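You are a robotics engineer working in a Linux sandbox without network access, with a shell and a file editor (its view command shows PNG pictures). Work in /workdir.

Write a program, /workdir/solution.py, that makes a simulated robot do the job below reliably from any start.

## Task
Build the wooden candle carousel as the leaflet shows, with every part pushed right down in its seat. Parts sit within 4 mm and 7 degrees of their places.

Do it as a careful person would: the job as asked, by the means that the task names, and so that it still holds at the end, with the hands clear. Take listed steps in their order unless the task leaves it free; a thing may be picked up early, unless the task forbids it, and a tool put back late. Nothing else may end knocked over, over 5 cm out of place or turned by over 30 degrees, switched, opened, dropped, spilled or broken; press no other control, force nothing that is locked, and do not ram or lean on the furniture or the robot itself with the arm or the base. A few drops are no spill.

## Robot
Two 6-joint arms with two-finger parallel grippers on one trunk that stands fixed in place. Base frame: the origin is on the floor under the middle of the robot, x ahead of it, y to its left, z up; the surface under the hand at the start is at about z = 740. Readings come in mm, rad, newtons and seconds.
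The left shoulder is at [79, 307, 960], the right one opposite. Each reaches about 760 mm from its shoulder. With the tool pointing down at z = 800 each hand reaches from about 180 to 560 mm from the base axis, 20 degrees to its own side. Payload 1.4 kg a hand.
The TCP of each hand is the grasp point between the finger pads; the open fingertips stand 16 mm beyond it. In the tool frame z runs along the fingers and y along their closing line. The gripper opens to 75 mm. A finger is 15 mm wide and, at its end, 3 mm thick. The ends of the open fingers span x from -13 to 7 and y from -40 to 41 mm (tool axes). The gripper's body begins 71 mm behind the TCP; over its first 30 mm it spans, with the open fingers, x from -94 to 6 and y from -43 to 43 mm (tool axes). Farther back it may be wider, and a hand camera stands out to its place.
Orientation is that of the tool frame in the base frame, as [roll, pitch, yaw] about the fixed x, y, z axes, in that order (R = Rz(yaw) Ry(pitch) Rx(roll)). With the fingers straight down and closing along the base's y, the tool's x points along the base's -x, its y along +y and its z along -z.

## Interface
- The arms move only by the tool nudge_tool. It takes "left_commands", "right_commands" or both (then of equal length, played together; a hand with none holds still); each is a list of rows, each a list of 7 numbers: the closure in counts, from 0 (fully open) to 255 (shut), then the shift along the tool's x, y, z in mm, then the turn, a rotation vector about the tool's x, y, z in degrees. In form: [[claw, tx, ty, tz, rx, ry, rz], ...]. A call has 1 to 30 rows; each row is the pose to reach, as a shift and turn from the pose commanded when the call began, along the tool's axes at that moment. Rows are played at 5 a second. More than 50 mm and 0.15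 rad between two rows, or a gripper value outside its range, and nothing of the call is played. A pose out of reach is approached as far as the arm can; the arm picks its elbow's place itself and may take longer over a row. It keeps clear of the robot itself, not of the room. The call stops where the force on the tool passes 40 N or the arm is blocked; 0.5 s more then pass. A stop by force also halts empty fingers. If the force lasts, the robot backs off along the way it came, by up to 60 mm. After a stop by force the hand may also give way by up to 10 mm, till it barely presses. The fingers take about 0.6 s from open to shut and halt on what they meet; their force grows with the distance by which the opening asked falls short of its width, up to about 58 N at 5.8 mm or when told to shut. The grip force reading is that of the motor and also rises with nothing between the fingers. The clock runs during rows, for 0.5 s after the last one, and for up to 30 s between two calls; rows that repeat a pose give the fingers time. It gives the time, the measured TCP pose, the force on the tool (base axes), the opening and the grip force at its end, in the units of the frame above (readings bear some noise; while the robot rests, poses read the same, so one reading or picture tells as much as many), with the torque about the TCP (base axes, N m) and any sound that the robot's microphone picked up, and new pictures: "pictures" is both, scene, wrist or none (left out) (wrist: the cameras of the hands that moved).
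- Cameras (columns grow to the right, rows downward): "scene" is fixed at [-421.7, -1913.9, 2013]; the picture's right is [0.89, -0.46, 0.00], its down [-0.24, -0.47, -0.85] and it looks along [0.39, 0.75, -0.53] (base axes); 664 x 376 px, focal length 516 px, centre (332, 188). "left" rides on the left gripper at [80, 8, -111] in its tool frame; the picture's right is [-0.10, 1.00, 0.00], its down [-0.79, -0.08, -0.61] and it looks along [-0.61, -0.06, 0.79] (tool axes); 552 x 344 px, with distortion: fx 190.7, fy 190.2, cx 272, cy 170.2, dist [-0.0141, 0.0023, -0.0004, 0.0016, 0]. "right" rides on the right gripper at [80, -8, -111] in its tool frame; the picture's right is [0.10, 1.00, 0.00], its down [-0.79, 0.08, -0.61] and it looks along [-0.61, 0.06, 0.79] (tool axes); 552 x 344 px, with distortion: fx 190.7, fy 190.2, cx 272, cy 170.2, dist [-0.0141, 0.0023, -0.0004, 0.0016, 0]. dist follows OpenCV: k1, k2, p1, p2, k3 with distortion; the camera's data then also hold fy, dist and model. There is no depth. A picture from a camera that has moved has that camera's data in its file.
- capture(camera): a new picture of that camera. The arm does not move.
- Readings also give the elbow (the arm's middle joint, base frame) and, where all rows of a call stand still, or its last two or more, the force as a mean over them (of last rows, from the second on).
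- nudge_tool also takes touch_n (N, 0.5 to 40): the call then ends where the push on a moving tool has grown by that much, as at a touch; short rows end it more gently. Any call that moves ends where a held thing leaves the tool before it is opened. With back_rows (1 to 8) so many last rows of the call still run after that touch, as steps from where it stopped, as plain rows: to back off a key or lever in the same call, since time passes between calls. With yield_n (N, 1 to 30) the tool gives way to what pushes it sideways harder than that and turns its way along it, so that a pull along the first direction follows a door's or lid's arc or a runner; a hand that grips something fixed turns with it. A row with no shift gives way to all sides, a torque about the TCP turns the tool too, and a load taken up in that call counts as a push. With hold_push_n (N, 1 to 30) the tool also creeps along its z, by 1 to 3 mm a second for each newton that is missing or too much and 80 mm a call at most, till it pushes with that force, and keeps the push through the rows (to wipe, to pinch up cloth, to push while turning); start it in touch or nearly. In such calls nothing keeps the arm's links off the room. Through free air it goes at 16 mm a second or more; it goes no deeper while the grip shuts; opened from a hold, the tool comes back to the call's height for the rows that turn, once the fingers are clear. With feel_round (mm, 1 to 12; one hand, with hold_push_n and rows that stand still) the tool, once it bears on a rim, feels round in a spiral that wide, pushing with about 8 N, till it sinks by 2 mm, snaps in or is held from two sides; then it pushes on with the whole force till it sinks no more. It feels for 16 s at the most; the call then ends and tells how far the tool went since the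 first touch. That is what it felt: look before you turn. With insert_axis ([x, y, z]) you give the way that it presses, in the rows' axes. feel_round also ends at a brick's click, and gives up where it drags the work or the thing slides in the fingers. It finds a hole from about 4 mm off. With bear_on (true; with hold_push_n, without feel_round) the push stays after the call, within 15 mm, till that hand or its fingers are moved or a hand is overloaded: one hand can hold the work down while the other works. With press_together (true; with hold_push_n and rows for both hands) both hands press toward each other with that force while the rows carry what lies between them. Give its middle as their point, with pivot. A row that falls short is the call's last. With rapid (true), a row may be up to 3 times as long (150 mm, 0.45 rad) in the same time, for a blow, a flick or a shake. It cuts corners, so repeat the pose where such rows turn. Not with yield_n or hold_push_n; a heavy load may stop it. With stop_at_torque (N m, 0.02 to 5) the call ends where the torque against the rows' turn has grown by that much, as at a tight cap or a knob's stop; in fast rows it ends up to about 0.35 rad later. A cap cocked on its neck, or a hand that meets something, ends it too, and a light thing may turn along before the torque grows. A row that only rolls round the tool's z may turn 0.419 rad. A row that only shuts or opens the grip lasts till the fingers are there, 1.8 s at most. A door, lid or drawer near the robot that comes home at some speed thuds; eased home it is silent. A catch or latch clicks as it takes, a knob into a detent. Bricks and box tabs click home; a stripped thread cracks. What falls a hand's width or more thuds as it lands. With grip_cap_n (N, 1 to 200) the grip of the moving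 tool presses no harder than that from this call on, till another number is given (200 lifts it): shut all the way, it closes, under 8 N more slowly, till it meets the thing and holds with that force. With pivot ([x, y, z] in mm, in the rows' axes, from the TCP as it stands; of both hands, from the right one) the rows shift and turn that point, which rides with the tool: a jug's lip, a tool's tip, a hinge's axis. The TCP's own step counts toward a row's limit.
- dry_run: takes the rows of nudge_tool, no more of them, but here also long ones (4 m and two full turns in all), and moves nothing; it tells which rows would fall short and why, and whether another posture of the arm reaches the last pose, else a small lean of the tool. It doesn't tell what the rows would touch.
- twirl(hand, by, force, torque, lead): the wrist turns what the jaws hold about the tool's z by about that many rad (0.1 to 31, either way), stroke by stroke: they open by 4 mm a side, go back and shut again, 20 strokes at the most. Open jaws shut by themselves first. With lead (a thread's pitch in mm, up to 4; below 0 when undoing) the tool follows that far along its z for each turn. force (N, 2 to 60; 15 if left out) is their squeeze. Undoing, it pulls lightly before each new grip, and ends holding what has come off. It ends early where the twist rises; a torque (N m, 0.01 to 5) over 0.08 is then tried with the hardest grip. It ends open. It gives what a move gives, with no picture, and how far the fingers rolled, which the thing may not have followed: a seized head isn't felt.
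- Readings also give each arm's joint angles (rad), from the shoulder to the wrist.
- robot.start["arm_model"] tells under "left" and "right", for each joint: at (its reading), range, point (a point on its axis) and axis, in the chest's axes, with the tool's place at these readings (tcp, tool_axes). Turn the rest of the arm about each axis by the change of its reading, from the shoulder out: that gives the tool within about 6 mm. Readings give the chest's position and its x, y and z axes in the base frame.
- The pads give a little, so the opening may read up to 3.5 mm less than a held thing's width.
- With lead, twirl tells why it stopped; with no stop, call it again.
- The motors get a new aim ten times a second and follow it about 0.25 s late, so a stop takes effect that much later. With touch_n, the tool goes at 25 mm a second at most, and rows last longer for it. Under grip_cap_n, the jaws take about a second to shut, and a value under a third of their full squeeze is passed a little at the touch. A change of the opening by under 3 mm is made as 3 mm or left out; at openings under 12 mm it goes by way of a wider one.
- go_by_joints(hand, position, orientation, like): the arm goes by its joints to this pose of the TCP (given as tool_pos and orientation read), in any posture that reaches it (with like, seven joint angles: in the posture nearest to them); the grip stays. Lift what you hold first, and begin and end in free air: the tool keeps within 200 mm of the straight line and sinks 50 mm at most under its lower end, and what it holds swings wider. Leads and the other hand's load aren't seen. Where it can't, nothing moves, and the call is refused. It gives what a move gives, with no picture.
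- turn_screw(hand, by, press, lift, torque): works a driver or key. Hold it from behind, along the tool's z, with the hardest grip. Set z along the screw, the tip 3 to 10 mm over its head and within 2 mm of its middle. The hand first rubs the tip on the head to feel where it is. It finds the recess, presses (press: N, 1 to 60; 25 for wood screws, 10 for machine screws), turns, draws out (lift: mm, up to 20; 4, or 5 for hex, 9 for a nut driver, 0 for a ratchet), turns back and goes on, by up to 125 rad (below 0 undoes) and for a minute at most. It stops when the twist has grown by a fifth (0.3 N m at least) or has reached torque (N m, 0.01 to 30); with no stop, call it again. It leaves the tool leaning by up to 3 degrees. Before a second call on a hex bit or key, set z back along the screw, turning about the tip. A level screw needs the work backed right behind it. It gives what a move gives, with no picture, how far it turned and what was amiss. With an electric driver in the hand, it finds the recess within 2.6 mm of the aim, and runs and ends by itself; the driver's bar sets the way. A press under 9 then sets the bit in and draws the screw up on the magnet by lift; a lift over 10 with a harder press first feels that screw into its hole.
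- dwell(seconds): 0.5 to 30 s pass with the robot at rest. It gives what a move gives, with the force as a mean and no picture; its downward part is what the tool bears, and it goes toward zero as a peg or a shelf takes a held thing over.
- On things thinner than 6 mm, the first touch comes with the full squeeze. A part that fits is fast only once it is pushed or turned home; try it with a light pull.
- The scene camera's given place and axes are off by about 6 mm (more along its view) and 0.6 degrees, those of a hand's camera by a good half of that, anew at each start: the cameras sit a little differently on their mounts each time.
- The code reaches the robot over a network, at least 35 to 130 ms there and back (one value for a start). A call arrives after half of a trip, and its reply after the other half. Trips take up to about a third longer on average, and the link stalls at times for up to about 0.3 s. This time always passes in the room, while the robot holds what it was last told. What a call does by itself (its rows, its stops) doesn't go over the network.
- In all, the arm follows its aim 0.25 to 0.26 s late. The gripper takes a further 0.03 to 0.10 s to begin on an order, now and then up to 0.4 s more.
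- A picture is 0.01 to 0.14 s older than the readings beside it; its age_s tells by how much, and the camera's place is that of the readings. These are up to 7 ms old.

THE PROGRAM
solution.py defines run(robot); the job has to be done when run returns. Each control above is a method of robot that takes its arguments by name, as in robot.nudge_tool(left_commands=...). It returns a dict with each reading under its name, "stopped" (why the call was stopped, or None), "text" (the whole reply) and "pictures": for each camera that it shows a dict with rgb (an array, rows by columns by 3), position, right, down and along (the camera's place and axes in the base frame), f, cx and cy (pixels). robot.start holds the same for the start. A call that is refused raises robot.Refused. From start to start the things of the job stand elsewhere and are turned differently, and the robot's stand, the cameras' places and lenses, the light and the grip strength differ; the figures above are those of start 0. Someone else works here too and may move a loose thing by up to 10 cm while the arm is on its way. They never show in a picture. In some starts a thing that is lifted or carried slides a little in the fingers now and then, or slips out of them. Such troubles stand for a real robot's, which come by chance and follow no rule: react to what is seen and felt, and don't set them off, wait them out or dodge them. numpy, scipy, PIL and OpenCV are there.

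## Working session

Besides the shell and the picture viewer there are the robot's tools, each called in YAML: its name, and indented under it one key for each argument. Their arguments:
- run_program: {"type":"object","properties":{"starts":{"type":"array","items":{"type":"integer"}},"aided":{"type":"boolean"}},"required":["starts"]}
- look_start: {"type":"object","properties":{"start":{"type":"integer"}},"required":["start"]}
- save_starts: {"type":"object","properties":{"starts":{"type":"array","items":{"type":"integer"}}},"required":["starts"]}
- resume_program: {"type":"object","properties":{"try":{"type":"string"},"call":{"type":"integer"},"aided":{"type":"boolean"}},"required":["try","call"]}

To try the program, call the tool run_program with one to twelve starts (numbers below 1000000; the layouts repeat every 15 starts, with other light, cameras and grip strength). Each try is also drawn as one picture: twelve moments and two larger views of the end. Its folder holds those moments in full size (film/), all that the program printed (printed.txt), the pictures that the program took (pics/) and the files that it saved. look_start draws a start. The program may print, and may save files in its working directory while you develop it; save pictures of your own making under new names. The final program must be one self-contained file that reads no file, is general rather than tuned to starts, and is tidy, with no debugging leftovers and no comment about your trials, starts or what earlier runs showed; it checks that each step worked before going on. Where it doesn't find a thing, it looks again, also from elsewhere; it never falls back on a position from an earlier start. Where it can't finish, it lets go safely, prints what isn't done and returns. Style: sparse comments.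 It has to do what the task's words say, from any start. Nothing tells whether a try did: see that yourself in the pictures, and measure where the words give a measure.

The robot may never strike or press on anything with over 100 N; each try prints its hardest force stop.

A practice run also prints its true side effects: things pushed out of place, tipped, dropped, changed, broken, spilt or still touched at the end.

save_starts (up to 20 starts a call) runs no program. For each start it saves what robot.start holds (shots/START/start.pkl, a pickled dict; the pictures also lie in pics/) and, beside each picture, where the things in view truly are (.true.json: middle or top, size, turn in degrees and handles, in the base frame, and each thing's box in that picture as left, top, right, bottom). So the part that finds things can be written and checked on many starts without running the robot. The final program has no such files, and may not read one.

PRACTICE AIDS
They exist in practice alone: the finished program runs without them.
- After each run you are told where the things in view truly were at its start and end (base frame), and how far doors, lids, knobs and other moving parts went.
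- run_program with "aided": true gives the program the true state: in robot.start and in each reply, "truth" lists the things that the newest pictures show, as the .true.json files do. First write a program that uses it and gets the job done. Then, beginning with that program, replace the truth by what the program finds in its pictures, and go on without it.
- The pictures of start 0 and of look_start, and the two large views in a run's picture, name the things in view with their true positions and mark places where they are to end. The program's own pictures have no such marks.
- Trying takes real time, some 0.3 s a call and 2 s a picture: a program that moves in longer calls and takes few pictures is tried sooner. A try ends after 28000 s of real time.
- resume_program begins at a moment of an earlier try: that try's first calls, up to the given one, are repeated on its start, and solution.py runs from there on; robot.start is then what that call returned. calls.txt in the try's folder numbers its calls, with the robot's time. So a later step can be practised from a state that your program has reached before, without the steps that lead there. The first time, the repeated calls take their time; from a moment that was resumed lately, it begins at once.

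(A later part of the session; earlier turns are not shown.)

```bash
cd /workdir; cat src/30_calib.py src/35_fit.py src/40_world.py
```

```text
# ---------------------------------------------------------------- calibration

def features(view):
    """SIFT features of the picture and of its view from above: pixels, descriptors, is it bare table."""
    grey = np.log(view.rgb.mean(2, dtype=np.float32) + 8)
    free = view.clear_of_hand
    smooth = cv2.GaussianBlur(view.rgb.astype(np.float32), (0, 0), 1.5)
    tint = (smooth.max(2) - smooth.min(2)) / (smooth.max(2) + 10)
    bare = cv2.erode((tint < 0.2).astype(np.uint8), np.ones((15, 15)))
    ground = np.stack(np.meshgrid(np.arange(120, 900, 1.3), np.arange(-480, 480, 1.3) + view.eye[1], TABLE), -1)[:, :, 0]
    upright = np.stack(np.meshgrid(np.arange(0, grey.shape[1] - 1, 0.6), np.arange(0, grey.shape[0] - 1, 0.6)), -1)
    found = []
    for grid in (upright, view.project(ground)):
        grid = grid.astype(np.float32)
        image = sample(grey, grid)
        detail = cv2.GaussianBlur(image, (0, 0), 1.0) - cv2.GaussianBlur(image, (0, 0), 10)
        detail /= np.sqrt(cv2.GaussianBlur(detail ** 2, (0, 0), 10) + 0.02 ** 2)
        mask = sample(free, grid) * view.inside(grid, 5)
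        keys, marks = cv2.SIFT_create(1500, contrastThreshold=0.03).detectAndCompute(
            np.clip(128 + 50 * detail, 0, 255).astype(np.uint8), mask.astype(np.uint8))
        if len(keys) < 5:
            found.append(None)
            continue
        uv = sample(grid, np.array([k.pt for k in keys]) - 0.25).astype(float)
        found.append((uv, np.sqrt(marks / marks.sum(1, keepdims=True)), sample(bare, uv) > 0))
    return found


def matches(views):
    found = [features(v) for v in views]
    pairs = []
    for i, j in itertools.combinations(range(len(views)), 2):
        rows = []
        for a, b in zip(found[i], found[j]):
            if a and b:
                alike = a[1] @ b[1].T
                best, each = alike.argmax(1), np.arange(len(alike))
                mutual, first = alike.argmax(0)[best] == each, 1 - alike[each, best]
                alike[each, best] = 0
                k = np.nonzero(mutual & (first < 0.6 * (1 - alike.max(1))))[0]
                rows.append(np.c_[a[0][k], b[0][best[k]], a[2][k] & b[2][best[k]]])
        if rows and sum(map(len, rows)) >= 12:
            pairs.append((i, j, np.concatenate(rows)))
    return pairs


def pair_terms(a, b, rows, scale):
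    """Robust normal equations that two views' common points give for the two cameras."""
    da, db, gap = a.rays(rows[:, :2]), b.rays(rows[:, 2:4]), b.eye - a.eye
    c = (da * db).sum(1)
    sa = np.clip((da @ gap - c * (db @ gap)) / np.maximum(1 - c * c, 1e-4), 100, 1200)
    sb = np.clip((c * (da @ gap) - db @ gap) / np.maximum(1 - c * c, 1e-4), 100, 1200)
    P = (a.eye + da * sa[:, None] + b.eye + db * sb[:, None]) / 2
    by_point, by_camera, r = np.zeros((len(P), 4, 3)), np.zeros((len(P), 4, 18)), np.zeros((len(P), 4))
    for k, v in enumerate((a, b)):
        r[:, 2 * k:2 * k + 2] = v.project(P) - rows[:, 2 * k:2 * k + 2]
        for m in range(2):
            by_point[:, 2 * k + m], by_camera[:, 2 * k + m, 9 * k:9 * k + 9] = v.slopes(P, np.eye(2)[[m] * len(P)])
    U, S, Vt = np.linalg.svd(by_point)
    across = U[:, :, 3]
    upward = np.einsum("nik,nk->ni", U[:, :, :3], Vt[:, :, 2] / np.maximum(S, 1e-4))
    spread = norm(upward)
    miss = (across * r).sum(1)
    high = (P[:, 2] - TABLE - (upward * r).sum(1)) / spread
    weight = (1 + (miss / scale) ** 2) ** -2 * (sa > 100) * (sb > 100)
    flat = weight * (1 + (high / scale) ** 2) ** -2 * rows[:, 4] * (P[:, 0] < 680) * (abs(P[:, 2] - TABLE) < 40 * scale)
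    J = np.r_[np.einsum("ni,nij->nj", across, by_camera), -np.einsum("ni,nij->nj", upward / spread[:, None], by_camera)]
    w = np.r_[weight, flat] / 0.6 ** 2
    return J.T @ (J * w[:, None]), J.T @ (w * np.r_[miss, high])


def calibrate(chains, views):
    """Fits both arms' errors to the points that the views have in common. Gives their covariance."""
    pairs = matches(views)
    n = 2 * ERRORS + 6 * len(views)
    prior = np.r_[ERROR_SPREAD, ERROR_SPREAD, np.tile(ERROR_SPREAD[REST], len(views))] ** -2.0
    for scale in (40, 25, 16, 10, 6, 4, 3, 2, 1.5, 1.2, 1.2, 1.2):
        H, g, M = np.zeros((9 * len(views),) * 2), np.zeros(9 * len(views)), np.zeros((9 * len(views), n))
        for i, j, rows in pairs:
            k = np.r_[9 * i:9 * i + 9, 9 * j:9 * j + 9]
            Hk, gk = pair_terms(views[i], views[j], rows, scale)
            H[np.ix_(k, k)] += Hk
            g[k] += gk
        for i, v in enumerate(views):
            J, first = v.jacobian(), SIDES.index(v.chain.side) * ERRORS
            M[9 * i:9 * i + 9, first:first + REST.start] = J[:, :REST.start]
            M[9 * i:9 * i + 9, 2 * ERRORS + 6 * i:2 * ERRORS + 6 * i + 6] = J[:, REST]
        now = np.concatenate([c.error - ERROR_MEAN for c in chains] + [v.rest for v in views])
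        unit_scale = prior ** -0.5
        covariance = np.linalg.inv((M * unit_scale).T @ H @ (M * unit_scale) + np.eye(n)) * np.outer(unit_scale, unit_scale)
        step = -covariance @ (M.T @ g + prior * now)
        for chain, d in zip(chains, step[:2 * ERRORS].reshape(2, -1)):
            chain.error += d
        for v, d in zip(views, step[2 * ERRORS:].reshape(-1, 6)):
            v.rest += d
            v.update()
    return covariance[:2 * ERRORS, :2 * ERRORS]



# ---------------------------------------------------------------- fitting shapes to pictures

PROBES = np.arange(-5, 5.1, 0.5)
PICTURE_SPREAD = np.array([0.15, 0.15, 0.3])  # px: shift and swelling of one thing in one picture


class Outline:
    """The edges of a placed shape that a view shows, with the picture's edges near them."""

    def __init__(self, view, shape, T, others, spacing=2.5, only_holes=False):
        eye = apply(inv(T), view.eye)
        rows = shape.outline(eye)
        rows = rows[rows[:, 10] == 1] if only_holes else rows
        P = apply(T, rows[:, :3])
        uv = view.project(P)
        along, out = (view.project(P + 0.1 * rows[:, k:k + 3] @ T[:3, :3].T) - uv for k in (3, 6))
        normal = unit(along[:, ::-1] * [1, -1])
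        normal *= np.where((normal * out).sum(1) < 0, -1, 1)[:, None]
        k = np.nonzero(view.inside(uv, 5))[0]
        k = k[~shape.hides(eye, rows[k, :3])]
        k = k[np.unique(np.floor(np.c_[uv[k] / spacing, normal[k] * 1.4 + 0.5]) @ [1, 1e3, 1e6, 1e7], return_index=True)[1]]
        k = k[~hides(others, view.eye, P[k], 0.7) & ~hides(view.hand_bodies(), view.eye, P[k], 1.2)]
        self.view, self.P, self.uv, self.normal = view, P[k], uv[k], normal[k]
        self.colour, self.kind = rows[k, 9].astype(int), rows[k, 10].astype(int)

    def measure(self):
        """Finds, along each normal, where the picture's edges lie and how well they suit."""
        grid = self.uv[:, None] + PROBES[:, None] * self.normal[:, None]
        along = 0.7 * self.normal[:, None, ::-1] * [1, -1]
        image = self.view.rgb.astype(np.float32)
        profile = sum(sample(image, grid + s * along, cv2.INTER_CUBIC) for s in (-1, 0, 1)) / 3
        change = profile[:, 2:] - profile[:, :-2]
        steep = norm(change)
        before, here, after = steep[:, :-2], steep[:, 1:-1], steep[:, 2:]
        self.places = PROBES[2:-2] + 0.25 * (after - before) / np.maximum(2 * here - before - after, 1e-6)
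        self.merit = ((here > before) & (here >= after)) * here ** 2 / (here ** 2 + (0.08 * profile[:, 2:-2].mean(2) + 5) ** 2)
        inner = sample(self.view.colours, grid[:, 2:-2] - 1.5 * self.normal[:, None]) / 255
        own = np.take_along_axis(inner, self.colour[:, None, None], 2)[..., 0]
        light = np.pad(profile.mean(2) + 10, ((0, 0), (1, 1)), "edge")
        pale = ramp(light[:, :-6] / light[:, 6:], 1.15, 1.4) * (1 - inner[..., RED]) * (1 - inner[..., GREEN])
        own = np.maximum(own, 0.75 * pale * np.isin(self.colour, (WOOD, WHITE))[:, None])
        darker = change[:, 1:-1].sum(2) < 0
        kind = self.kind[:, None]
        self.merit *= (0.25 + 0.75 * own) * np.where(kind == 1, darker, np.where(kind == 2, 0.5, 1))

    def nearest(self, shift, scale):
        weight = self.merit * (1 + ((self.places - shift[:, None]) / scale) ** 2) ** -2
        best, each = weight.argmax(1), np.arange(len(weight))
        return self.places[each, best], weight[each, best]


def align(shapes, expected, guesses, views, others, spread, rounds=2):
    """Fits the shapes' places and the cameras to the edges, from the guesses on.

    spread is the covariance of the shapes' twists (6 each) and the cameras' (9 each). Gives the
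    places, the normal equations of these unknowns and, for each shape and view, how many edge
    points were looked for and how many found.
    """
    n, places = len(spread), list(guesses)
    change = np.zeros(n)
    for turn_ in range(rounds):
        terms = []
        for (i, shape), (j, view) in itertools.product(enumerate(shapes), enumerate(views)):
            around = others + [body for k, body in enumerate(zip(shapes, places)) if k != i]
            o = Outline(view, shape, places[i], around)
            if len(o.P) < 6:
                continue
            o.measure()
            g, by_camera = view.slopes(o.P, o.normal)
            J = np.c_[g, np.cross(o.P - places[i][:3, 3], g), by_camera, o.normal, o.kind != 2]
            change[6 * i:6 * i + 6] = offset(places[i], expected[i])
            columns = np.r_[6 * i + np.arange(6), 6 * len(shapes) + 9 * j + np.arange(9)]
            terms.append((i, j, o, J, columns, J[:, :6] @ change[6 * i:6 * i + 6], np.zeros(3)))
        for scale in (3, 2.2, 1.6, 1.2, 1, 0.9)[3 * bool(turn_):]:
            H, g, seen = np.zeros((n, n)), np.zeros(n), np.zeros((len(shapes), len(views), 2))
            for i, j, o, J, columns, made, blur in terms:
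                place, weight = o.nearest(J @ np.r_[change[columns], blur] - made, scale)
                seen[i, j] = (o.kind < 2).sum(), weight[o.kind < 2].sum()
                weight = weight / 0.5 ** 2
                Hk, gk = J.T @ (J * weight[:, None]), J.T @ (weight * (place + made))
                loose = np.linalg.inv(Hk[15:, 15:] + np.diag(PICTURE_SPREAD ** -2))
                blur[:] = loose @ (gk[15:] - Hk[15:, :15] @ change[columns])
                H[np.ix_(columns, columns)] += Hk[:15, :15] - Hk[:15, 15:] @ loose @ Hk[15:, :15]
                g[columns] += gk[:15] - Hk[:15, 15:] @ loose @ gk[15:]
            change = spread @ np.linalg.solve(np.eye(n) + H @ spread, g)
        places = [moved(T, change[6 * i:6 * i + 6]) for i, T in enumerate(expected)]
    return places, H, g, seen


def likeness(outlines, T, trials, blur):
    """How well the pictures suit each of the trial places, for outlines that were drawn at T."""
    total, count = np.zeros(len(trials)), 1e-3
    for o in outlines:
        uv = o.view.project(apply(trials @ inv(T), o.P))
        nx, ny = o.normal.T
        edge = sample(o.view.edge_map(blur), uv)
        edge = np.maximum(edge[..., 0] * (nx * nx - ny * ny) + edge[..., 1] * 2 * nx * ny, 0)
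        inner = sample(o.view.colours, uv - 1.3 * o.normal) / 255
        own = np.take_along_axis(inner, o.colour[None, :, None], 2)[..., 0]
        total += ((edge * (0.4 + 0.6 * own) + 0.25 * (own - inner[..., BARE])) * (o.kind < 2)).sum(1)
        count += (o.kind < 2).sum()
    return total / count


def intrusion(part, places, solids):
    """How deep the part would lie in the table or in one of the solids."""
    P = apply(places, coarse(part, 6)).astype(np.float32)
    depths = [-shape.gap(apply(inv(T), P)).min(-1) for shape, T in solids
              if norm(apply(T, shape.middle) - P.mean((0, 1))) < shape.radius + part.radius]
    return np.max(depths + [TABLE - apply(places, part.corners)[..., 2].min(-1)], 0)


def search(bodies, views, others, spread, blurs=(4, 2.5, 2.5, 1.5, 1.5, 0.8), solids=None):
    """Moves the bodies as one to where they suit the pictures best. spread is the covariance of the first one's twist."""
    origin = T = bodies[0][1]
    for blur in blurs:
        placed = [(shape, T @ inv(origin) @ at) for shape, at in bodies]
        outlines = [Outline(view, *body, others + placed[:k] + placed[k + 1:], 3 + 1.5 * np.sqrt(blur * body[0].radius / 30))
                    for view in views for k, body in enumerate(placed)]
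        twists = RANDOM.multivariate_normal(np.zeros(6), spread, 300, check_valid="ignore")
        merit = likeness([o for o in outlines if len(o.P)], T, moved(T, twists), blur)
        if solids is not None:
            merit -= 0.02 * np.maximum(intrusion(bodies[0][0], moved(T, twists), solids) - 1.5, 0)
        best = twists[np.argsort(-merit)[:20]]
        T, spread = moved(T, best[:6].mean(0)), 0.9 * np.cov(best.T) + 0.1 * spread
    return T


def agreement(seen):
    """The share of the edges that were found, for each shape."""
    return seen[..., 1].sum(-1) / (seen[..., 0].sum(-1) + 5)

# ---------------------------------------------------------------- what is where

ON_TABLE = np.array([4, 4, 0.3, 0.002, 0.002, 0.08])
PICTURE_AGE = np.array([0.05] * 3 + [3e-4] * 3 + [1e-4, 0.03, 0.03])


def carried(by):
    """The twist of a point that lies at this offset from the origin of a twisted body."""
    return np.block([[np.eye(3), -skew(by)], [np.zeros((3, 3)), np.eye(3)]])


class Thing:
    """A part and its place in its holder: the table (None), a hand or another thing."""

    def __init__(self, part, local, holder, first):
        self.part, self.local, self.holder, self.columns = part, local, holder, slice(first, first + 6)
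        self.seat, self.width, self.least, self.studied = None, None, 0.22, False
        self.failures = self.retries = self.releases = 0

    @property
    def place(self):
        return self.local if self.holder is None else self.holder.place @ self.local

    @property
    def body(self):
        return self.part, self.place

    @property
    def middle(self):
        return apply(self.place, self.part.middle)

    @property
    def lies(self):
        return abs(self.place[2, 2]) < 0.9

    @property
    def holders(self):
        return self.holder.holders + [self.holder] if isinstance(self.holder, Thing) else []

    def rides_on(self, other):
        return self is other or other in self.holders


class World:
    """A Kalman filter over both arms' errors and the places of all things."""

    def __init__(self, arms, covariance):
        self.arms, self.P, self.things = arms, covariance, []
        self.postures = [arm.q for arm in arms]
        self.clutter, self.span = np.zeros((0, 3)), (-300, 300)

    def add(self, part, place):
        self.things.append(Thing(part, place, None, len(self.P)))
        self.P = np.pad(self.P, (0, 6))
        return self.things[-1]

    def all(self, part):
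        return [t for t in self.things if t.part is part]

    def bodies(self, but=()):
        return [t.body for t in self.things if t not in but]

    def loosen(self, thing, spread, about=None):
        """Lets the thing have shifted and turned by so much, along its holder's axes."""
        A = carried(np.zeros(3) if about is None else -thing.local[:3, :3] @ about) * spread
        self.P[thing.columns, thing.columns] += A @ A.T

    def put(self, thing, local, spread, holder=None):
        thing.local, thing.holder = local, holder
        self.P[thing.columns], self.P[:, thing.columns] = 0, 0
        self.loosen(thing, spread)

    def refresh(self):
        """What was left over of an arm's errors fades as its posture changes."""
        for k, arm in enumerate(self.arms):
            change = norm(arm.q - self.postures[k])
            if change > 0.002:
                kept, rows = 0.92 * np.exp(-(change / 0.4) ** 2), np.arange(REST.start, REST.stop) + k * ERRORS
                arm.error[REST] *= kept
                self.P[rows] *= kept
                self.P[:, rows] *= kept
                self.P[rows, rows] += (1 - kept ** 2) * ERROR_SPREAD[REST] ** 2
                self.postures[k] = arm.q

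    def jacobian(self, node):
        J = np.zeros((6, len(self.P)))
        if isinstance(node, Thing):
            outer = np.eye(4) if node.holder is None else node.holder.place
            J = carried(outer[:3, :3] @ node.local[:3, 3]) @ self.jacobian(node.holder)
            J[:, node.columns] += np.kron(np.eye(2), outer[:3, :3])
        elif node is not None:
            J[:, self.arms.index(node) * ERRORS + np.arange(ERRORS)] = node.error_jacobian(node.q, node.play, False)
        return J

    def relative(self, thing, holder):
        """The thing's place in the holder's frame, and its Jacobian."""
        outer = np.eye(4) if holder is None else holder.place
        J = self.jacobian(thing) - carried(thing.place[:3, 3] - outer[:3, 3]) @ self.jacobian(holder)
        return inv(outer) @ thing.place, np.kron(np.eye(2), outer[:3, :3].T) @ J

    def doubt(self, thing, holder=None, at=np.zeros(3)):
        """Standard deviations of a point of the thing and of its turn, in the holder's frame."""
        self.refresh()
        local, J = self.relative(thing, holder)
        J = carried(local[:3, :3] @ at) @ J
        return np.sqrt(np.maximum(np.diag(J @ self.P @ J.T), 0))

    def hand_over(self, thing, holder):
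        self.refresh()
        thing.local, J = self.relative(thing, holder)
        thing.holder = holder
        self.P[thing.columns] = J @ self.P
        self.P[:, thing.columns] = self.P @ J.T

    def update(self, M, H, g, noise=0):
        """Takes in normal equations about M times the state."""
        PM = self.P @ M.T
        gain = np.linalg.solve((np.eye(len(M)) + H @ (M @ PM + noise)).T, PM.T).T
        step = gain @ g
        self.P -= gain @ H @ PM.T
        self.P = (self.P + self.P.T) / 2
        for k, arm in enumerate(self.arms):
            arm.error += step[k * ERRORS:(k + 1) * ERRORS]
        for thing in self.things:
            thing.local = moved(thing.local, step[thing.columns])

    def pin(self, thing, holder, local, spread):
        """Takes in that the thing lies at this place in the holder's frame."""
        self.refresh()
        now, J = self.relative(thing, holder)
        weights = np.asarray(spread, float) ** -2
        self.update(J, np.diag(weights), weights * offset(local, now))

    def fit(self, things, views, guesses=None):
        """Fits things to views without taking the result in."""
        self.refresh()
        rows, noise = [self.jacobian(t) for t in things], np.zeros((6 * len(things) + 9 * len(views),) * 2)
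        for j, view in enumerate(views):
            current = norm(view.q - view.chain.q) < 0.002
            if current:
                view.rest = view.chain.error[REST].copy()
            view.update()
            J, k = view.jacobian(), slice(6 * len(things) + 9 * j, 6 * len(things) + 9 * j + 9)
            noise[k, k] = np.diag(PICTURE_AGE ** 2)
            if not current:
                noise[k, k] += (J[:, REST] * ERROR_SPREAD[REST] ** 2) @ J[:, REST].T
                J[:, REST] = 0
            first = self.arms.index(view.chain) * ERRORS
            rows.append(np.pad(J, ((0, 0), (first, len(self.P) - first - ERRORS))))
        M, expected = np.concatenate(rows), [t.place for t in things]
        places, H, g, seen = align([t.part for t in things], expected, guesses or expected, views,
                                   self.bodies(things), M @ self.P @ M.T + noise)
        return places, seen, (M, H, g, noise)
```

```bash
cd /workdir; cat src/45_room.py src/50_grasps.py src/55_plan.py src/60_survey.py
```

```text
# ---------------------------------------------------------------- free room

def ball(centre, radius):
    return Round([(0.6 * radius, -radius), (radius, -0.4 * radius), (radius, 0.4 * radius), (0.6 * radius, radius)]).corners + centre


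BODY = Shape([box((-95, 6.5), (-43, 43), (-92, -62)), box((-97, -60), (-25, 25), (-111, -90)),
              Round([(30, -205), (30, -90)], at=(-45, 0)), box((-20, 70), (-12, 12), (-129, -119)), Block(CAMERA.corners[:8])])
BODY_TIPS = np.concatenate([CAMERA.corners[:8], PALM.corners[:8], ring(30, 20) * 30 + [-45, 0, -205]])
FINGERTIPS = np.array([(6.5, 0, 16), (-5, 0, 16), (-13, 0, 2), (-32, 0, -18)])
CHEST = Shape([box((-60, 160), (-440, 440), (700, 872)), box((-60, 30), (-70, 70), (872, 1400))]
              + [Round([(58, 872), (58, 990), (30, 1025)], at=(60, y)) for y in (-300, 300)])


def links(arm, Q):
    """The arm between its elbow and its hand as rods: two ends and a radius."""
    P, axes, T = arm.frames(Q)
    across = axes[..., 3, :] * 15
    return [(P[..., 2, :], P[..., 3, :], 45), (P[..., 3, :] - across, P[..., 3, :] + across, 42),
            (P[..., 3, :], apply(T, arm.wrist) + axes[..., 4, :] * -65, 38)]


def parked(arm):
    return arm.ik(pose([290, 510 * arm.sign, 1040]) @ aimed(0.7 * arm.sign, 0.3))[0]


def is_parked(arm):
    return norm(arm.q - parked(arm)) < 0.12


@functools.lru_cache(12)
def arm_cloud(arm, posture):
    """Points that lie well around the arm."""
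    q = np.array(posture)
    rods = links(arm, q) + [(*arm.frames(q)[0][1:3], 50)] + [(*apply(arm.fk(q), [[x, 0, -120], [0, 0, -20]]), 45) for x in (-60, 70)]
    return thinned(np.concatenate([ball(p, r + 25) for a, b, r in rods for p in between(a, b, 25)]), 20)


def near_box(P, corners, margin):
    return P[((P > corners.min(0) - margin) & (P < corners.max(0) + margin)).all(1)]


def least_gap(shape, T, P, opening=None):
    """For each place of the shape, the least gap to the points. With opening, of a pair of fingers."""
    least = np.full(len(T), FAR)
    P = near_box(P, T[:, :3, 3], norm(shape.middle) + shape.radius + FAR + OPEN / 2) if len(T) else P
    for k in range(0, len(T), 16):
        some = T[k:k + 16]
        centres = apply(some, shape.middle * [1, opening is None, 1])
        half = 0 if opening is None else np.broadcast_to(opening, len(T))[k:k + 16, None] / 2
        near = near_box(P, centres, shape.radius + FAR + np.max(half))
        if len(near):
            back = inv(some).astype(np.float32)
            X = near @ back[:, :3, :3].swapaxes(1, 2) + back[:, None, :3, 3]
            if opening is not None:
                X[..., 1] = abs(X[..., 1]) - half
            least[k:k + 16] = shape.gap(X).min(1)
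    return least


class Room:
    """What an arm has to keep clear of, as points. The other arm is parked, or in each of the given postures."""

    def __init__(self, world, arm, but=(), spacing=2.5, postures=None):
        self.arm, self.span, self.clutter = arm, world.span, cKDTree(world.clutter)
        bodies = [t.body for t in world.things if t not in but and t.holder is not arm]
        clouds = [arm_cloud(arm.other, tuple(q.round(2))) for q in ([parked(arm.other)] if postures is None else postures)]
        self.points = np.concatenate([apply(T, coarse(shape, spacing)) for shape, T in bodies]
                                     + [world.clutter, *clouds]).astype(np.float32)
        self.tall = cKDTree(thinned(self.points[self.points[:, 2] > TABLE + 15], 12))

    def around(self, centre, radius):
        nearby = copy.copy(self)
        nearby.points = self.points[norm(self.points - centre) < radius]
        return nearby

    @staticmethod
    def fingertips(T, opening):
        """How high the fingers stay over the table."""
        return T[:, 2, 3] + (T[:, 2, :3] @ FINGERTIPS.T).min(-1) - abs(T[:, 2, 1]) * (opening / 2 + 3) - TABLE

    def fingers(self, T, opening, table=True):
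        return np.minimum(least_gap(FINGER, T, self.points, opening), self.fingertips(T, opening) if table else FAR)

    def body(self, T):
        tips = apply(T, BODY_TIPS)
        return np.min([least_gap(BODY, T, self.points), tips[..., 2].min(-1) - TABLE, CHEST.distance(tips).min(-1)], 0)

    def links(self, Q):
        rods = links(self.arm, Q)
        P = [(a + t * (b - a), r) for (a, b, r), count in zip(rods, (7, 2, 3)) for t in np.linspace(0, 1, count)]
        P, radius = np.array([p for p, _ in P]), np.array([r for _, r in P])[:, None]
        gaps = np.minimum(self.tall.query(P, distance_upper_bound=45 + FAR)[0], P[..., 2] - TABLE)
        gaps[-3:] = np.minimum(gaps[-3:], CHEST.distance(P[-3:]))
        return (gaps - radius).min(0)

    def load(self, part, T):
        return np.minimum(least_gap(part, T, self.points), apply(T, part.corners)[..., 2].min(-1) - TABLE)

    def gaps(self, Q, opening, held=None):
        """The least gap of the arm, its hand and what it holds, at each of these motor angles."""
        T = self.arm.hand(Q)
        gaps = [self.fingers(T, opening), self.body(T), self.links(Q)]
        return np.min(gaps + ([self.load(held.part, T @ held.local)] if held else []), 0)

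    def way(self, start, goal, opening, held, margin):
        """Corners of a free way between two postures. Near its ends it may be as tight as they are."""
        arm, ends = self.arm, np.array([start, goal])
        tight, spots = self.gaps(ends, opening, held), arm.fk(ends)

        def free(a, b):
            Q = np.linspace(a, b, int(abs(b - a).max() / 0.03) + 2)
            for some in (Q[3::6], Q):
                if len(some):
                    T = arm.fk(some)
                    away = norm(offset(T[:, None], spots) * [1, 1, 1, 100, 100, 100])
                    need = np.minimum((np.minimum(tight - 2, 6) + 0.006 * margin * np.maximum(away - 30, 0)).min(1), margin)
                    if (T[:, 2, 3] > 1200).any() or (self.gaps(some, opening, held) < need).any():
                        return False
            return True

        if free(start, goal):
            return [start, goal]
        trees = [[start]], [[goal]]
        for k in range(160):
            grown, other = trees[k % 2], trees[1 - k % 2]
            chain = grown[RANDOM.integers(len(grown)) if k > 12 else 0]
            far = arm.fk(chain[-1] + RANDOM.uniform(0, 0.1 + 0.6 * (k > 5)) * (other[0][0] - chain[-1]))
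            inward = unit((arm.points[0] - far[:3, 3]) * [1, 1, 0])
            far = moved(far, np.r_[UP * RANDOM.uniform(30, 200) + inward * RANDOM.uniform(0, 120) * (k % 4 > 1), 0, 0, 0]
                        + RANDOM.normal(size=6) * [1, 1, 0, 0.01, 0.01, 0.01] * min(k, 40))
            q, room = arm.ik(far)
            if room < 0.05 or not free(chain[-1], q):
                continue
            grown.append(chain + [q])
            for rest in sorted(other, key=lambda c: norm(c[-1] - q) + norm(np.diff(c, axis=0)).sum())[:3]:
                if free(q, rest[-1]):
                    corners = grown[-1] + rest[::-1]
                    return shortened(corners[::-1] if k % 2 else corners, free)
        return None


def shortened(corners, free):
    k = 1
    while k < len(corners) - 1:
        if free(corners[k - 1], corners[k + 1]):
            del corners[k]
        else:
            k += 1
    return corners


@functools.cache
def coarse(shape, spacing):
    return thinned(shape.surface, spacing * (1.6 if shape.radius > 95 else 1))

# ---------------------------------------------------------------- grasps

BACK = pose([0, 0, -35])
RISE = 32
ALL_ROUND = np.arange(0, 360, 7.5)


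def pinches(centres, closings, depths, cost=0.0, tilts=ALL_ROUND):
    """Tool poses with the pads at these depths on the centres, and their costs."""
    y = unit(closings)
    z = unit(np.cross(y, np.where(abs(y[:, 2:]) > 0.9, EX, UP)))
    frames = pose(R=np.stack([np.cross(y, z), y, z], -1))[:, None] @ turn(EY, (90 - np.array(tilts)) * DEG)
    G = np.array([pose(c) @ frames @ pose([(d - 8) / -6, 0, -d]) for d in depths for c in centres]).reshape(-1, 4, 4)
    return G, np.repeat(cost + 0.012 * np.maximum(np.array(depths) - 4, 0) ** 2, len(G) // len(depths))


def about(axis, first, rolls, leans=(0,)):
    """Both senses of the directions that first takes when it leans toward axis and rolls about it."""
    near = np.concatenate([rotation(np.outer(rolls, axis) * DEG) @ (first * np.cos(a * DEG) + axis * np.sin(a * DEG))
                           for a in leans])
    return np.r_[near, -near]


def rod(heights, depths, cost=0.0, leans=(0,), tilts=ALL_ROUND):
    return pinches(np.outer(heights, UP), about(UP, EY, range(0, 180, 15), leans), depths, cost, tilts)


def bar(xs, z, closings, depths, cost=0.0):
    return pinches([(x, 0, z) for x in xs], closings, depths, cost)


def grasp_families(part):
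    """The grasps that are fit for seating the part, and those that will only carry it."""
    square, askew = np.array([EY, -EY]), (-14, 14)
    if part is CROSSBAR:
        return ([bar((-58, -46, -34, -22, 22, 34, 46, 58), 8, square, (8, 10, 12))],
                [bar((-58, -30, 30, 58), 7, about(EX, EY, range(-20, 21, 10), (-12, 0, 12)), (7, 9, 11, 13), 1)])
    if part is VANE:
        return ([bar((13, 17), 7.5, square, (7, 10))],
                [bar((10, 20), 6.35, about(EX, EY, range(0, 180, 15), (-15, 0, 15)), (4, 9, 12), 1),
                 bar([60], 7.35, about(EX, BLADE[:3, 1], [0], (-10, 0, 10)), (12, 14), 3),
                 bar((60, 76), 7.35, about(EX, BLADE[:3, 2], [0]), (4, 10), 2)])
    if part is HUB:
        return [rod((22, 24), (10, 12))], [rod([33.4], (4, 10), 1, (-25, 0, 25)), rod([7.5], (9, 12), 1)]
    if part is TURNTABLE:
        return [rod((19, 21, 23), (8, 10, 12), tilts=(55.5, 57, 58.5, 60))], [rod((19, 22), (8, 11))]
    if part is TREE:
        return [rod([29.5], (5, 9)), rod([44.5], (5, 9), 0.7)], [rod([28.5], (6, 11), 1.5, askew)]
    if part is BASE:
        return [rod([29], (9, 11))], []
    heights = {SPINDLE: (110, 130, 150), PILLAR: (62, 78, 94), CANDLE: (38, 46, 54)}[part]
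    return [rod(heights, (1, 7, 13))], [rod([part.middle[2]], (7, 13), 1.5, askew)]


def opening_for(width):
    return np.minimum(width + 18, OPEN)


def cheapest(cost, count, scatter=1.0):
    k = np.nonzero(np.isfinite(cost))[0]
    return k[np.argsort(cost[k] + scatter * RANDOM.normal(size=len(k)))[:count]]


def penalty(x, least, ample):
    return np.where(x < least, np.inf, 2 * (np.maximum(ample - x, 0) / (ample - least)) ** 2)


def stretch(arm, T, least):
    """What it would cost the arm to reach T, were there nothing but the table."""
    cost = np.full(T.shape[:-2], np.inf)
    k = (norm(T[..., :2, 3] - arm.points[0, :2]) < 790) & (T[..., 2, 2] < 0.3)
    k[k] = (T[k][:, 2, :3] @ BODY_TIPS.T).min(-1) + T[k][:, 2, 3] > TABLE + 5
    k[k] = arm.ik(T[k])[1] > least - 0.15
    q, slack = arm.solve(T[k])
    cost[k] = penalty(slack, least, 0.3) + 0.5 * (q[:, 4] - np.pi / 2) ** 2 + 0.15 * q[:, 5] ** 2
    return cost


def tightness(room, T, opening, grace):
    q, slack = room.arm.solve(T)
    cost = penalty(room.fingers(T, opening, False), 1 - grace, 6) + penalty(np.minimum(room.body(T), room.links(q)), 5 - grace, 20)
    return np.where(slack < 0.025 - 0.005 * grace, np.inf, cost)


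def crowding(room, T, opening, lift, grace=0.0):
    """What it costs to be at T between the things in the room, to back off from there and to rise by lift."""
    cost = np.where(room.fingertips(T, opening) < 1 - grace, np.inf, 0)
    for poses in (T, T @ BACK, shifted(T, UP * lift)):
        k = np.isfinite(cost)
        cost[k] = np.maximum(cost[k], tightness(room, poses[k], opening[k], grace))
    return cost


def arrival(room, step, goals, grasps, width, grace=0.0):
    """What it costs to bring a part to the goals: to seat it if a step is given, else to set it down."""
    T = goals @ grasps
    cost = crowding(room, T, opening_for(width), step.lift if step else 30, grace)
    k = np.isfinite(cost)
    if step and step.part in PEGS and k.any():
        lean = np.c_[np.zeros((k.sum(), 3)), np.cross(UP, unit(T[k, :3, 1] * [1, 1, 0])) * PEGS[step.part][0]]
        leaning = [moved(shifted(goals[k], UP * step.depth), s * lean) @ inv(goals[k]) @ T[k] for s in (1, -1)]
        cost[k] = np.maximum(cost[k], np.minimum(*(tightness(room, L, width[k], grace) for L in leaning)))
    return cost


@functools.cache
class Grasps:
    """All grasps of a part, as tool poses in its frame."""

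    def __init__(self, part):
        exact, rough = grasp_families(part)
        self.part = part
        self.poses, self.cost = (np.concatenate(c) for c in zip(*exact, *rough))
        self.exact = np.arange(len(self.cost)) < sum(len(cost) for _, cost in exact)
        self.width = np.full(len(self.cost), np.nan)

    def squeeze(self, k):
        """Centres the jaws on the part, measures their width and rules out grasps that bear badly."""
        points = np.r_[self.part.surface, self.part.edges[:, :3]].astype(np.float32)
        k = k[np.isnan(self.width[k])]
        for some in np.array_split(np.sort(k), len(k) // 64 + 1) if len(k) else ():
            G = self.poses[some]
            x, y, z = np.moveaxis(apply(inv(G), near_box(points, G[:, :3, 3], 60)), -1, 0)
            outside = np.max([x - 6.5, z - 16, 0.8 * (np.minimum(-5 + 0.57 * (z - 16), -13 + 0.95 * (z - 2)) - x)], 0)
            firm, touched = (np.stack([np.where(on_pad, s * y, -99).max(1) for s in (1, -1)], -1)
                             for on_pad in ((outside < -2) & (z > -18), outside < 1.2))
            G, width = G @ pose(np.outer(firm @ [0.5, -0.5], EY)), firm.sum(1)
            good = ((touched - firm).max(1) < 1.8) & (width > 2) & (width < OPEN - 10)
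            good &= least_gap(BODY, G, coarse(self.part, 5)) > 6
            for depth in (0, -12, -24):
                good[good] = least_gap(FINGER, G[good] @ pose([0, 0, depth]), coarse(self.part, 2.5),
                                       opening_for(width[good])) > 2.5
            self.poses[some], self.width[some], self.cost[some] = G, width, np.where(good, self.cost[some], np.inf)

    def at(self, room, place, exact, lift):
        """The grasps with which the arm can take the part from this place, and their costs."""
        T = place @ self.poses
        cost = np.where((self.exact | (not exact)) & (room.fingertips(T, 20) > 0), self.cost, np.inf)
        cost[np.isfinite(cost)] += stretch(room.arm, T[np.isfinite(cost)], 0.03)
        k = cheapest(cost, 1500, 1.5)
        self.squeeze(k)
        k = k[np.isfinite(self.cost[k])][:700]
        cost = cost[k] + crowding(room.around(place[:3, 3], 380), place @ self.poses[k], opening_for(self.width[k]), lift)
        return k[np.isfinite(cost)], cost[np.isfinite(cost)]

    def pairs(self, room, k, cost, goals, goal_cost, step):
        """The costs of bringing the part to each goal with each of these grasps."""
        rough = cost[:, None] + goal_cost + stretch(room.arm, goals @ self.poses[k, None], 0.1 if step else 0.04)
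        total, tried = np.full(rough.shape, np.inf), cheapest(rough.ravel(), 4000, 1.2)
        for some in np.split(tried, range(800, len(tried), 800)):
            i, j = np.divmod(some[np.argsort(some % len(goals))], len(goals))
            total[i, j] = rough[i, j] + arrival(room, step, goals[j], self.poses[k[i]], self.width[k[i]])
            if np.isfinite(total).sum() > 60:
                break
        return total

# ---------------------------------------------------------------- plans

def put_downs(thing):
    """Ways to set a thing on the table: as it is let go, as it comes to lie, and a cost."""
    part = thing.part
    if part is VANE:
        ways = [(resting(part, ON_BLADE + t * (ON_SIDE - ON_BLADE), 8 * t), resting(part, ON_BLADE), 2 * t) for t in (0, 0.35, 0.6)]
    else:
        ups = [(UP, 0)] * (part not in (PILLAR, SPINDLE)) + [(LYING.get(part), 1)] * (part in LYING)
        ways = [(resting(part, up), resting(part, up), cost) for up, cost in ups]
    return 3 * ways + [(resting(part, thing.place[2, :3], above), ways[0][1], 9 + above / 4) for above in (2, 10)]


class Plan:
    """One arm takes a thing with one grasp to one of some goals."""

    def __init__(self, arm=None, grasps=None, k=None, goal=None, index=None, cost=np.inf):
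        self.arm, self.goal, self.index, self.cost = arm, goal, index, cost
        if arm:
            self.k, self.grasp, self.width = k, grasps.poses[k], grasps.width[k]


def carry_plan(rooms, thing, goals, goal_cost, step=None):
    """The best way to bring the thing to one of the goals in one go."""
    grasps, best = Grasps(thing.part), Plan()
    for room in rooms:
        if not (norm(goals[:, :2, 3] - room.arm.points[0, :2]) < 760).any():
            continue
        k, cost = grasps.at(room, thing.place, bool(step), RISE)
        cost = cost + (seating_cost(thing.part, grasps.poses[k]) if step else 0)
        some = cheapest(cost, max(40000 // len(goals), 60), 1.5)
        total = grasps.pairs(room, k[some], cost[some], goals, goal_cost, step)
        if total.size and total.min() < best.cost:
            i, j = np.unravel_index(total.argmin(), total.shape)
            best = Plan(room.arm, grasps, k[some[i]], goals[j], j, total.min())
    return best


def seating_cost(part, G):
    """The hand's camera should see the end that goes in, and the grip should be near it."""
    tip = apply(inv(G), TIPS.get(part, np.zeros(3)))
    sight = np.arctan2(80 - tip[:, 0], 111 + tip[:, 2]) / DEG
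    tilt = np.arctan2(-G[:, 2, 0], -G[:, 2, 2]) / DEG
    return 3 * ramp(-sight, -6, 2) + 0.012 * norm(tip) + ramp(abs(tilt - 42), 12, 45) * 2


def seating_grasps(room, part, goals, goal_cost):
    """Some of the best grasps with which the arm could seat the part, and their costs."""
    grasps = Grasps(part)
    cost = np.where(grasps.exact, grasps.cost + seating_cost(part, grasps.poses), np.inf)
    k = cheapest(cost, 700, 2)
    grasps.squeeze(k)
    k = k[np.isfinite(grasps.cost[k])][:max(40000 // len(goals), 60)]
    cost = grasps.pairs(room, k, cost[k], goals, goal_cost, STEP_OF[part]).min(1)
    best = cheapest(cost, 50)
    return k[best], cost[best]


def floor_plan(room):
    """Points over which nothing should be put."""
    return thinned(room.points[room.points[:, 2] < TABLE + 130] * [1, 1, 0], 5) + UP * (TABLE + 8)


def free_spots(room, thing, count):
    """Random places on the table where the thing would lie clear of all others: as let go, as lying, cost."""
    part, ways = thing.part, put_downs(thing)
    way = RANDOM.integers(len(ways), size=count)
    spot = pose(np.c_[RANDOM.uniform(250, 620, count), np.sort(RANDOM.uniform(*room.span, count)), np.zeros(count)])
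    spot = spot @ turn(UP, RANDOM.uniform(0, 2 * np.pi, count))
    let_go, lying, cost = (np.array(c)[way] for c in zip(*ways))
    roll = turn(UP, RANDOM.uniform(0, 2 * np.pi, count) * (not part.turns))
    let_go, lying = spot @ let_go @ roll, spot @ lying @ roll
    cost = cost + penalty(least_gap(part, lying, floor_plan(room)), 12, FAR)
    cost += penalty(room.clutter.query(apply(lying, part.middle))[0] - part.radius, 25, 60)
    k = np.isfinite(cost)
    return let_go[k], lying[k], cost[k]


def fetch_plan(rooms, seating_rooms, thing, goals, goal_cost):
    """The best way to set the thing down where a grasp that can seat it will be at hand."""
    part, grasps = thing.part, Grasps(thing.part)
    let_go, lying, cost = free_spots(rooms[0], thing, 3500)
    onward = np.full(len(cost), 25.0)
    for room, seating_room in zip(rooms, seating_rooms):
        k, seating = seating_grasps(seating_room, part, goals, goal_cost)
        if len(k):
            T = lying[:, None] @ grasps.poses[k]
            total = seating + stretch(room.arm, T, 0.1)
            tried = np.argsort(total, 1)[:, :3]
            good = cheapest(np.take_along_axis(total, tried, 1)[:, -1], 400)
            for j in tried.T:
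                good = np.sort(good)
                more = crowding(room, T[good, j[good]], opening_for(grasps.width[k[j[good]]]), RISE)
                onward[good] = np.minimum(onward[good], total[good, j[good]] + more)
            onward = np.minimum(onward, 12 + abs(norm(lying[:, :2, 3] - room.arm.points[0, :2]) - 340) / 25)
    cost = cost + onward + norm(lying[:, :3, 3] - thing.middle) / 400
    best = np.union1d(cheapest(cost, 250), cheapest(cost, 200, 10))
    plan = carry_plan(rooms, thing, let_go[best], cost[best])
    plan.lying = lying[best[plan.index]] if plan.arm else None
    return plan

# ---------------------------------------------------------------- survey

# From the shoulder, outward positive: azimuth, radius, height, tilt, lean, roll.
SURVEY = [(48, 480, 1015, 32, 0, 95), (22, 530, 1010, 41, 12, 105), (-6, 520, 1030, 39, -12, 100), (-34, 540, 1015, 42, 5, 90),
          (-55, 380, 1020, 18, 0, 20), (-30, 290, 1015, 4, -14, -45), (-8, 400, 1070, 28, 10, 0), (12, 240, 1010, -2, 0, 25),
          (45, 320, 1030, 12, 16, -20), (30, 500, 1020, 36, -8, -90), (0, 540, 1010, 41, 10, -105), (-28, 500, 1040, 38, -10, -100),
          (-48, 520, 1015, 38, 0, -80)]


def survey_poses(arm):
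    poses = []
    for azimuth, radius, height, tilt, lean, roll in SURVEY:
        azimuth, lean, roll = np.array([azimuth, lean, roll]) * arm.sign * DEG
        spot = [*arm.points[0, :2] + radius * np.array([np.cos(azimuth), np.sin(azimuth)]), height]
        poses.append(pose(spot) @ aimed(azimuth, tilt * DEG) @ turn(EX, lean) @ turn(UP, roll))
    return np.array(poses)


def survey(arms):
    """Pictures of the table from well above all things, one arm at a time."""
    views = [arm.view() for arm in arms]
    for arm in arms:
        arm.move(arm.path([arm.q, parked(arm)], 40))
    for arm in arms:
        for q in arm.solve(survey_poses(arm))[0]:
            arm.move(arm.path([arm.q, q], 40))
            views.append(arm.view())
        arm.move(arm.path([arm.q, parked(arm)], 40))
    return views
```

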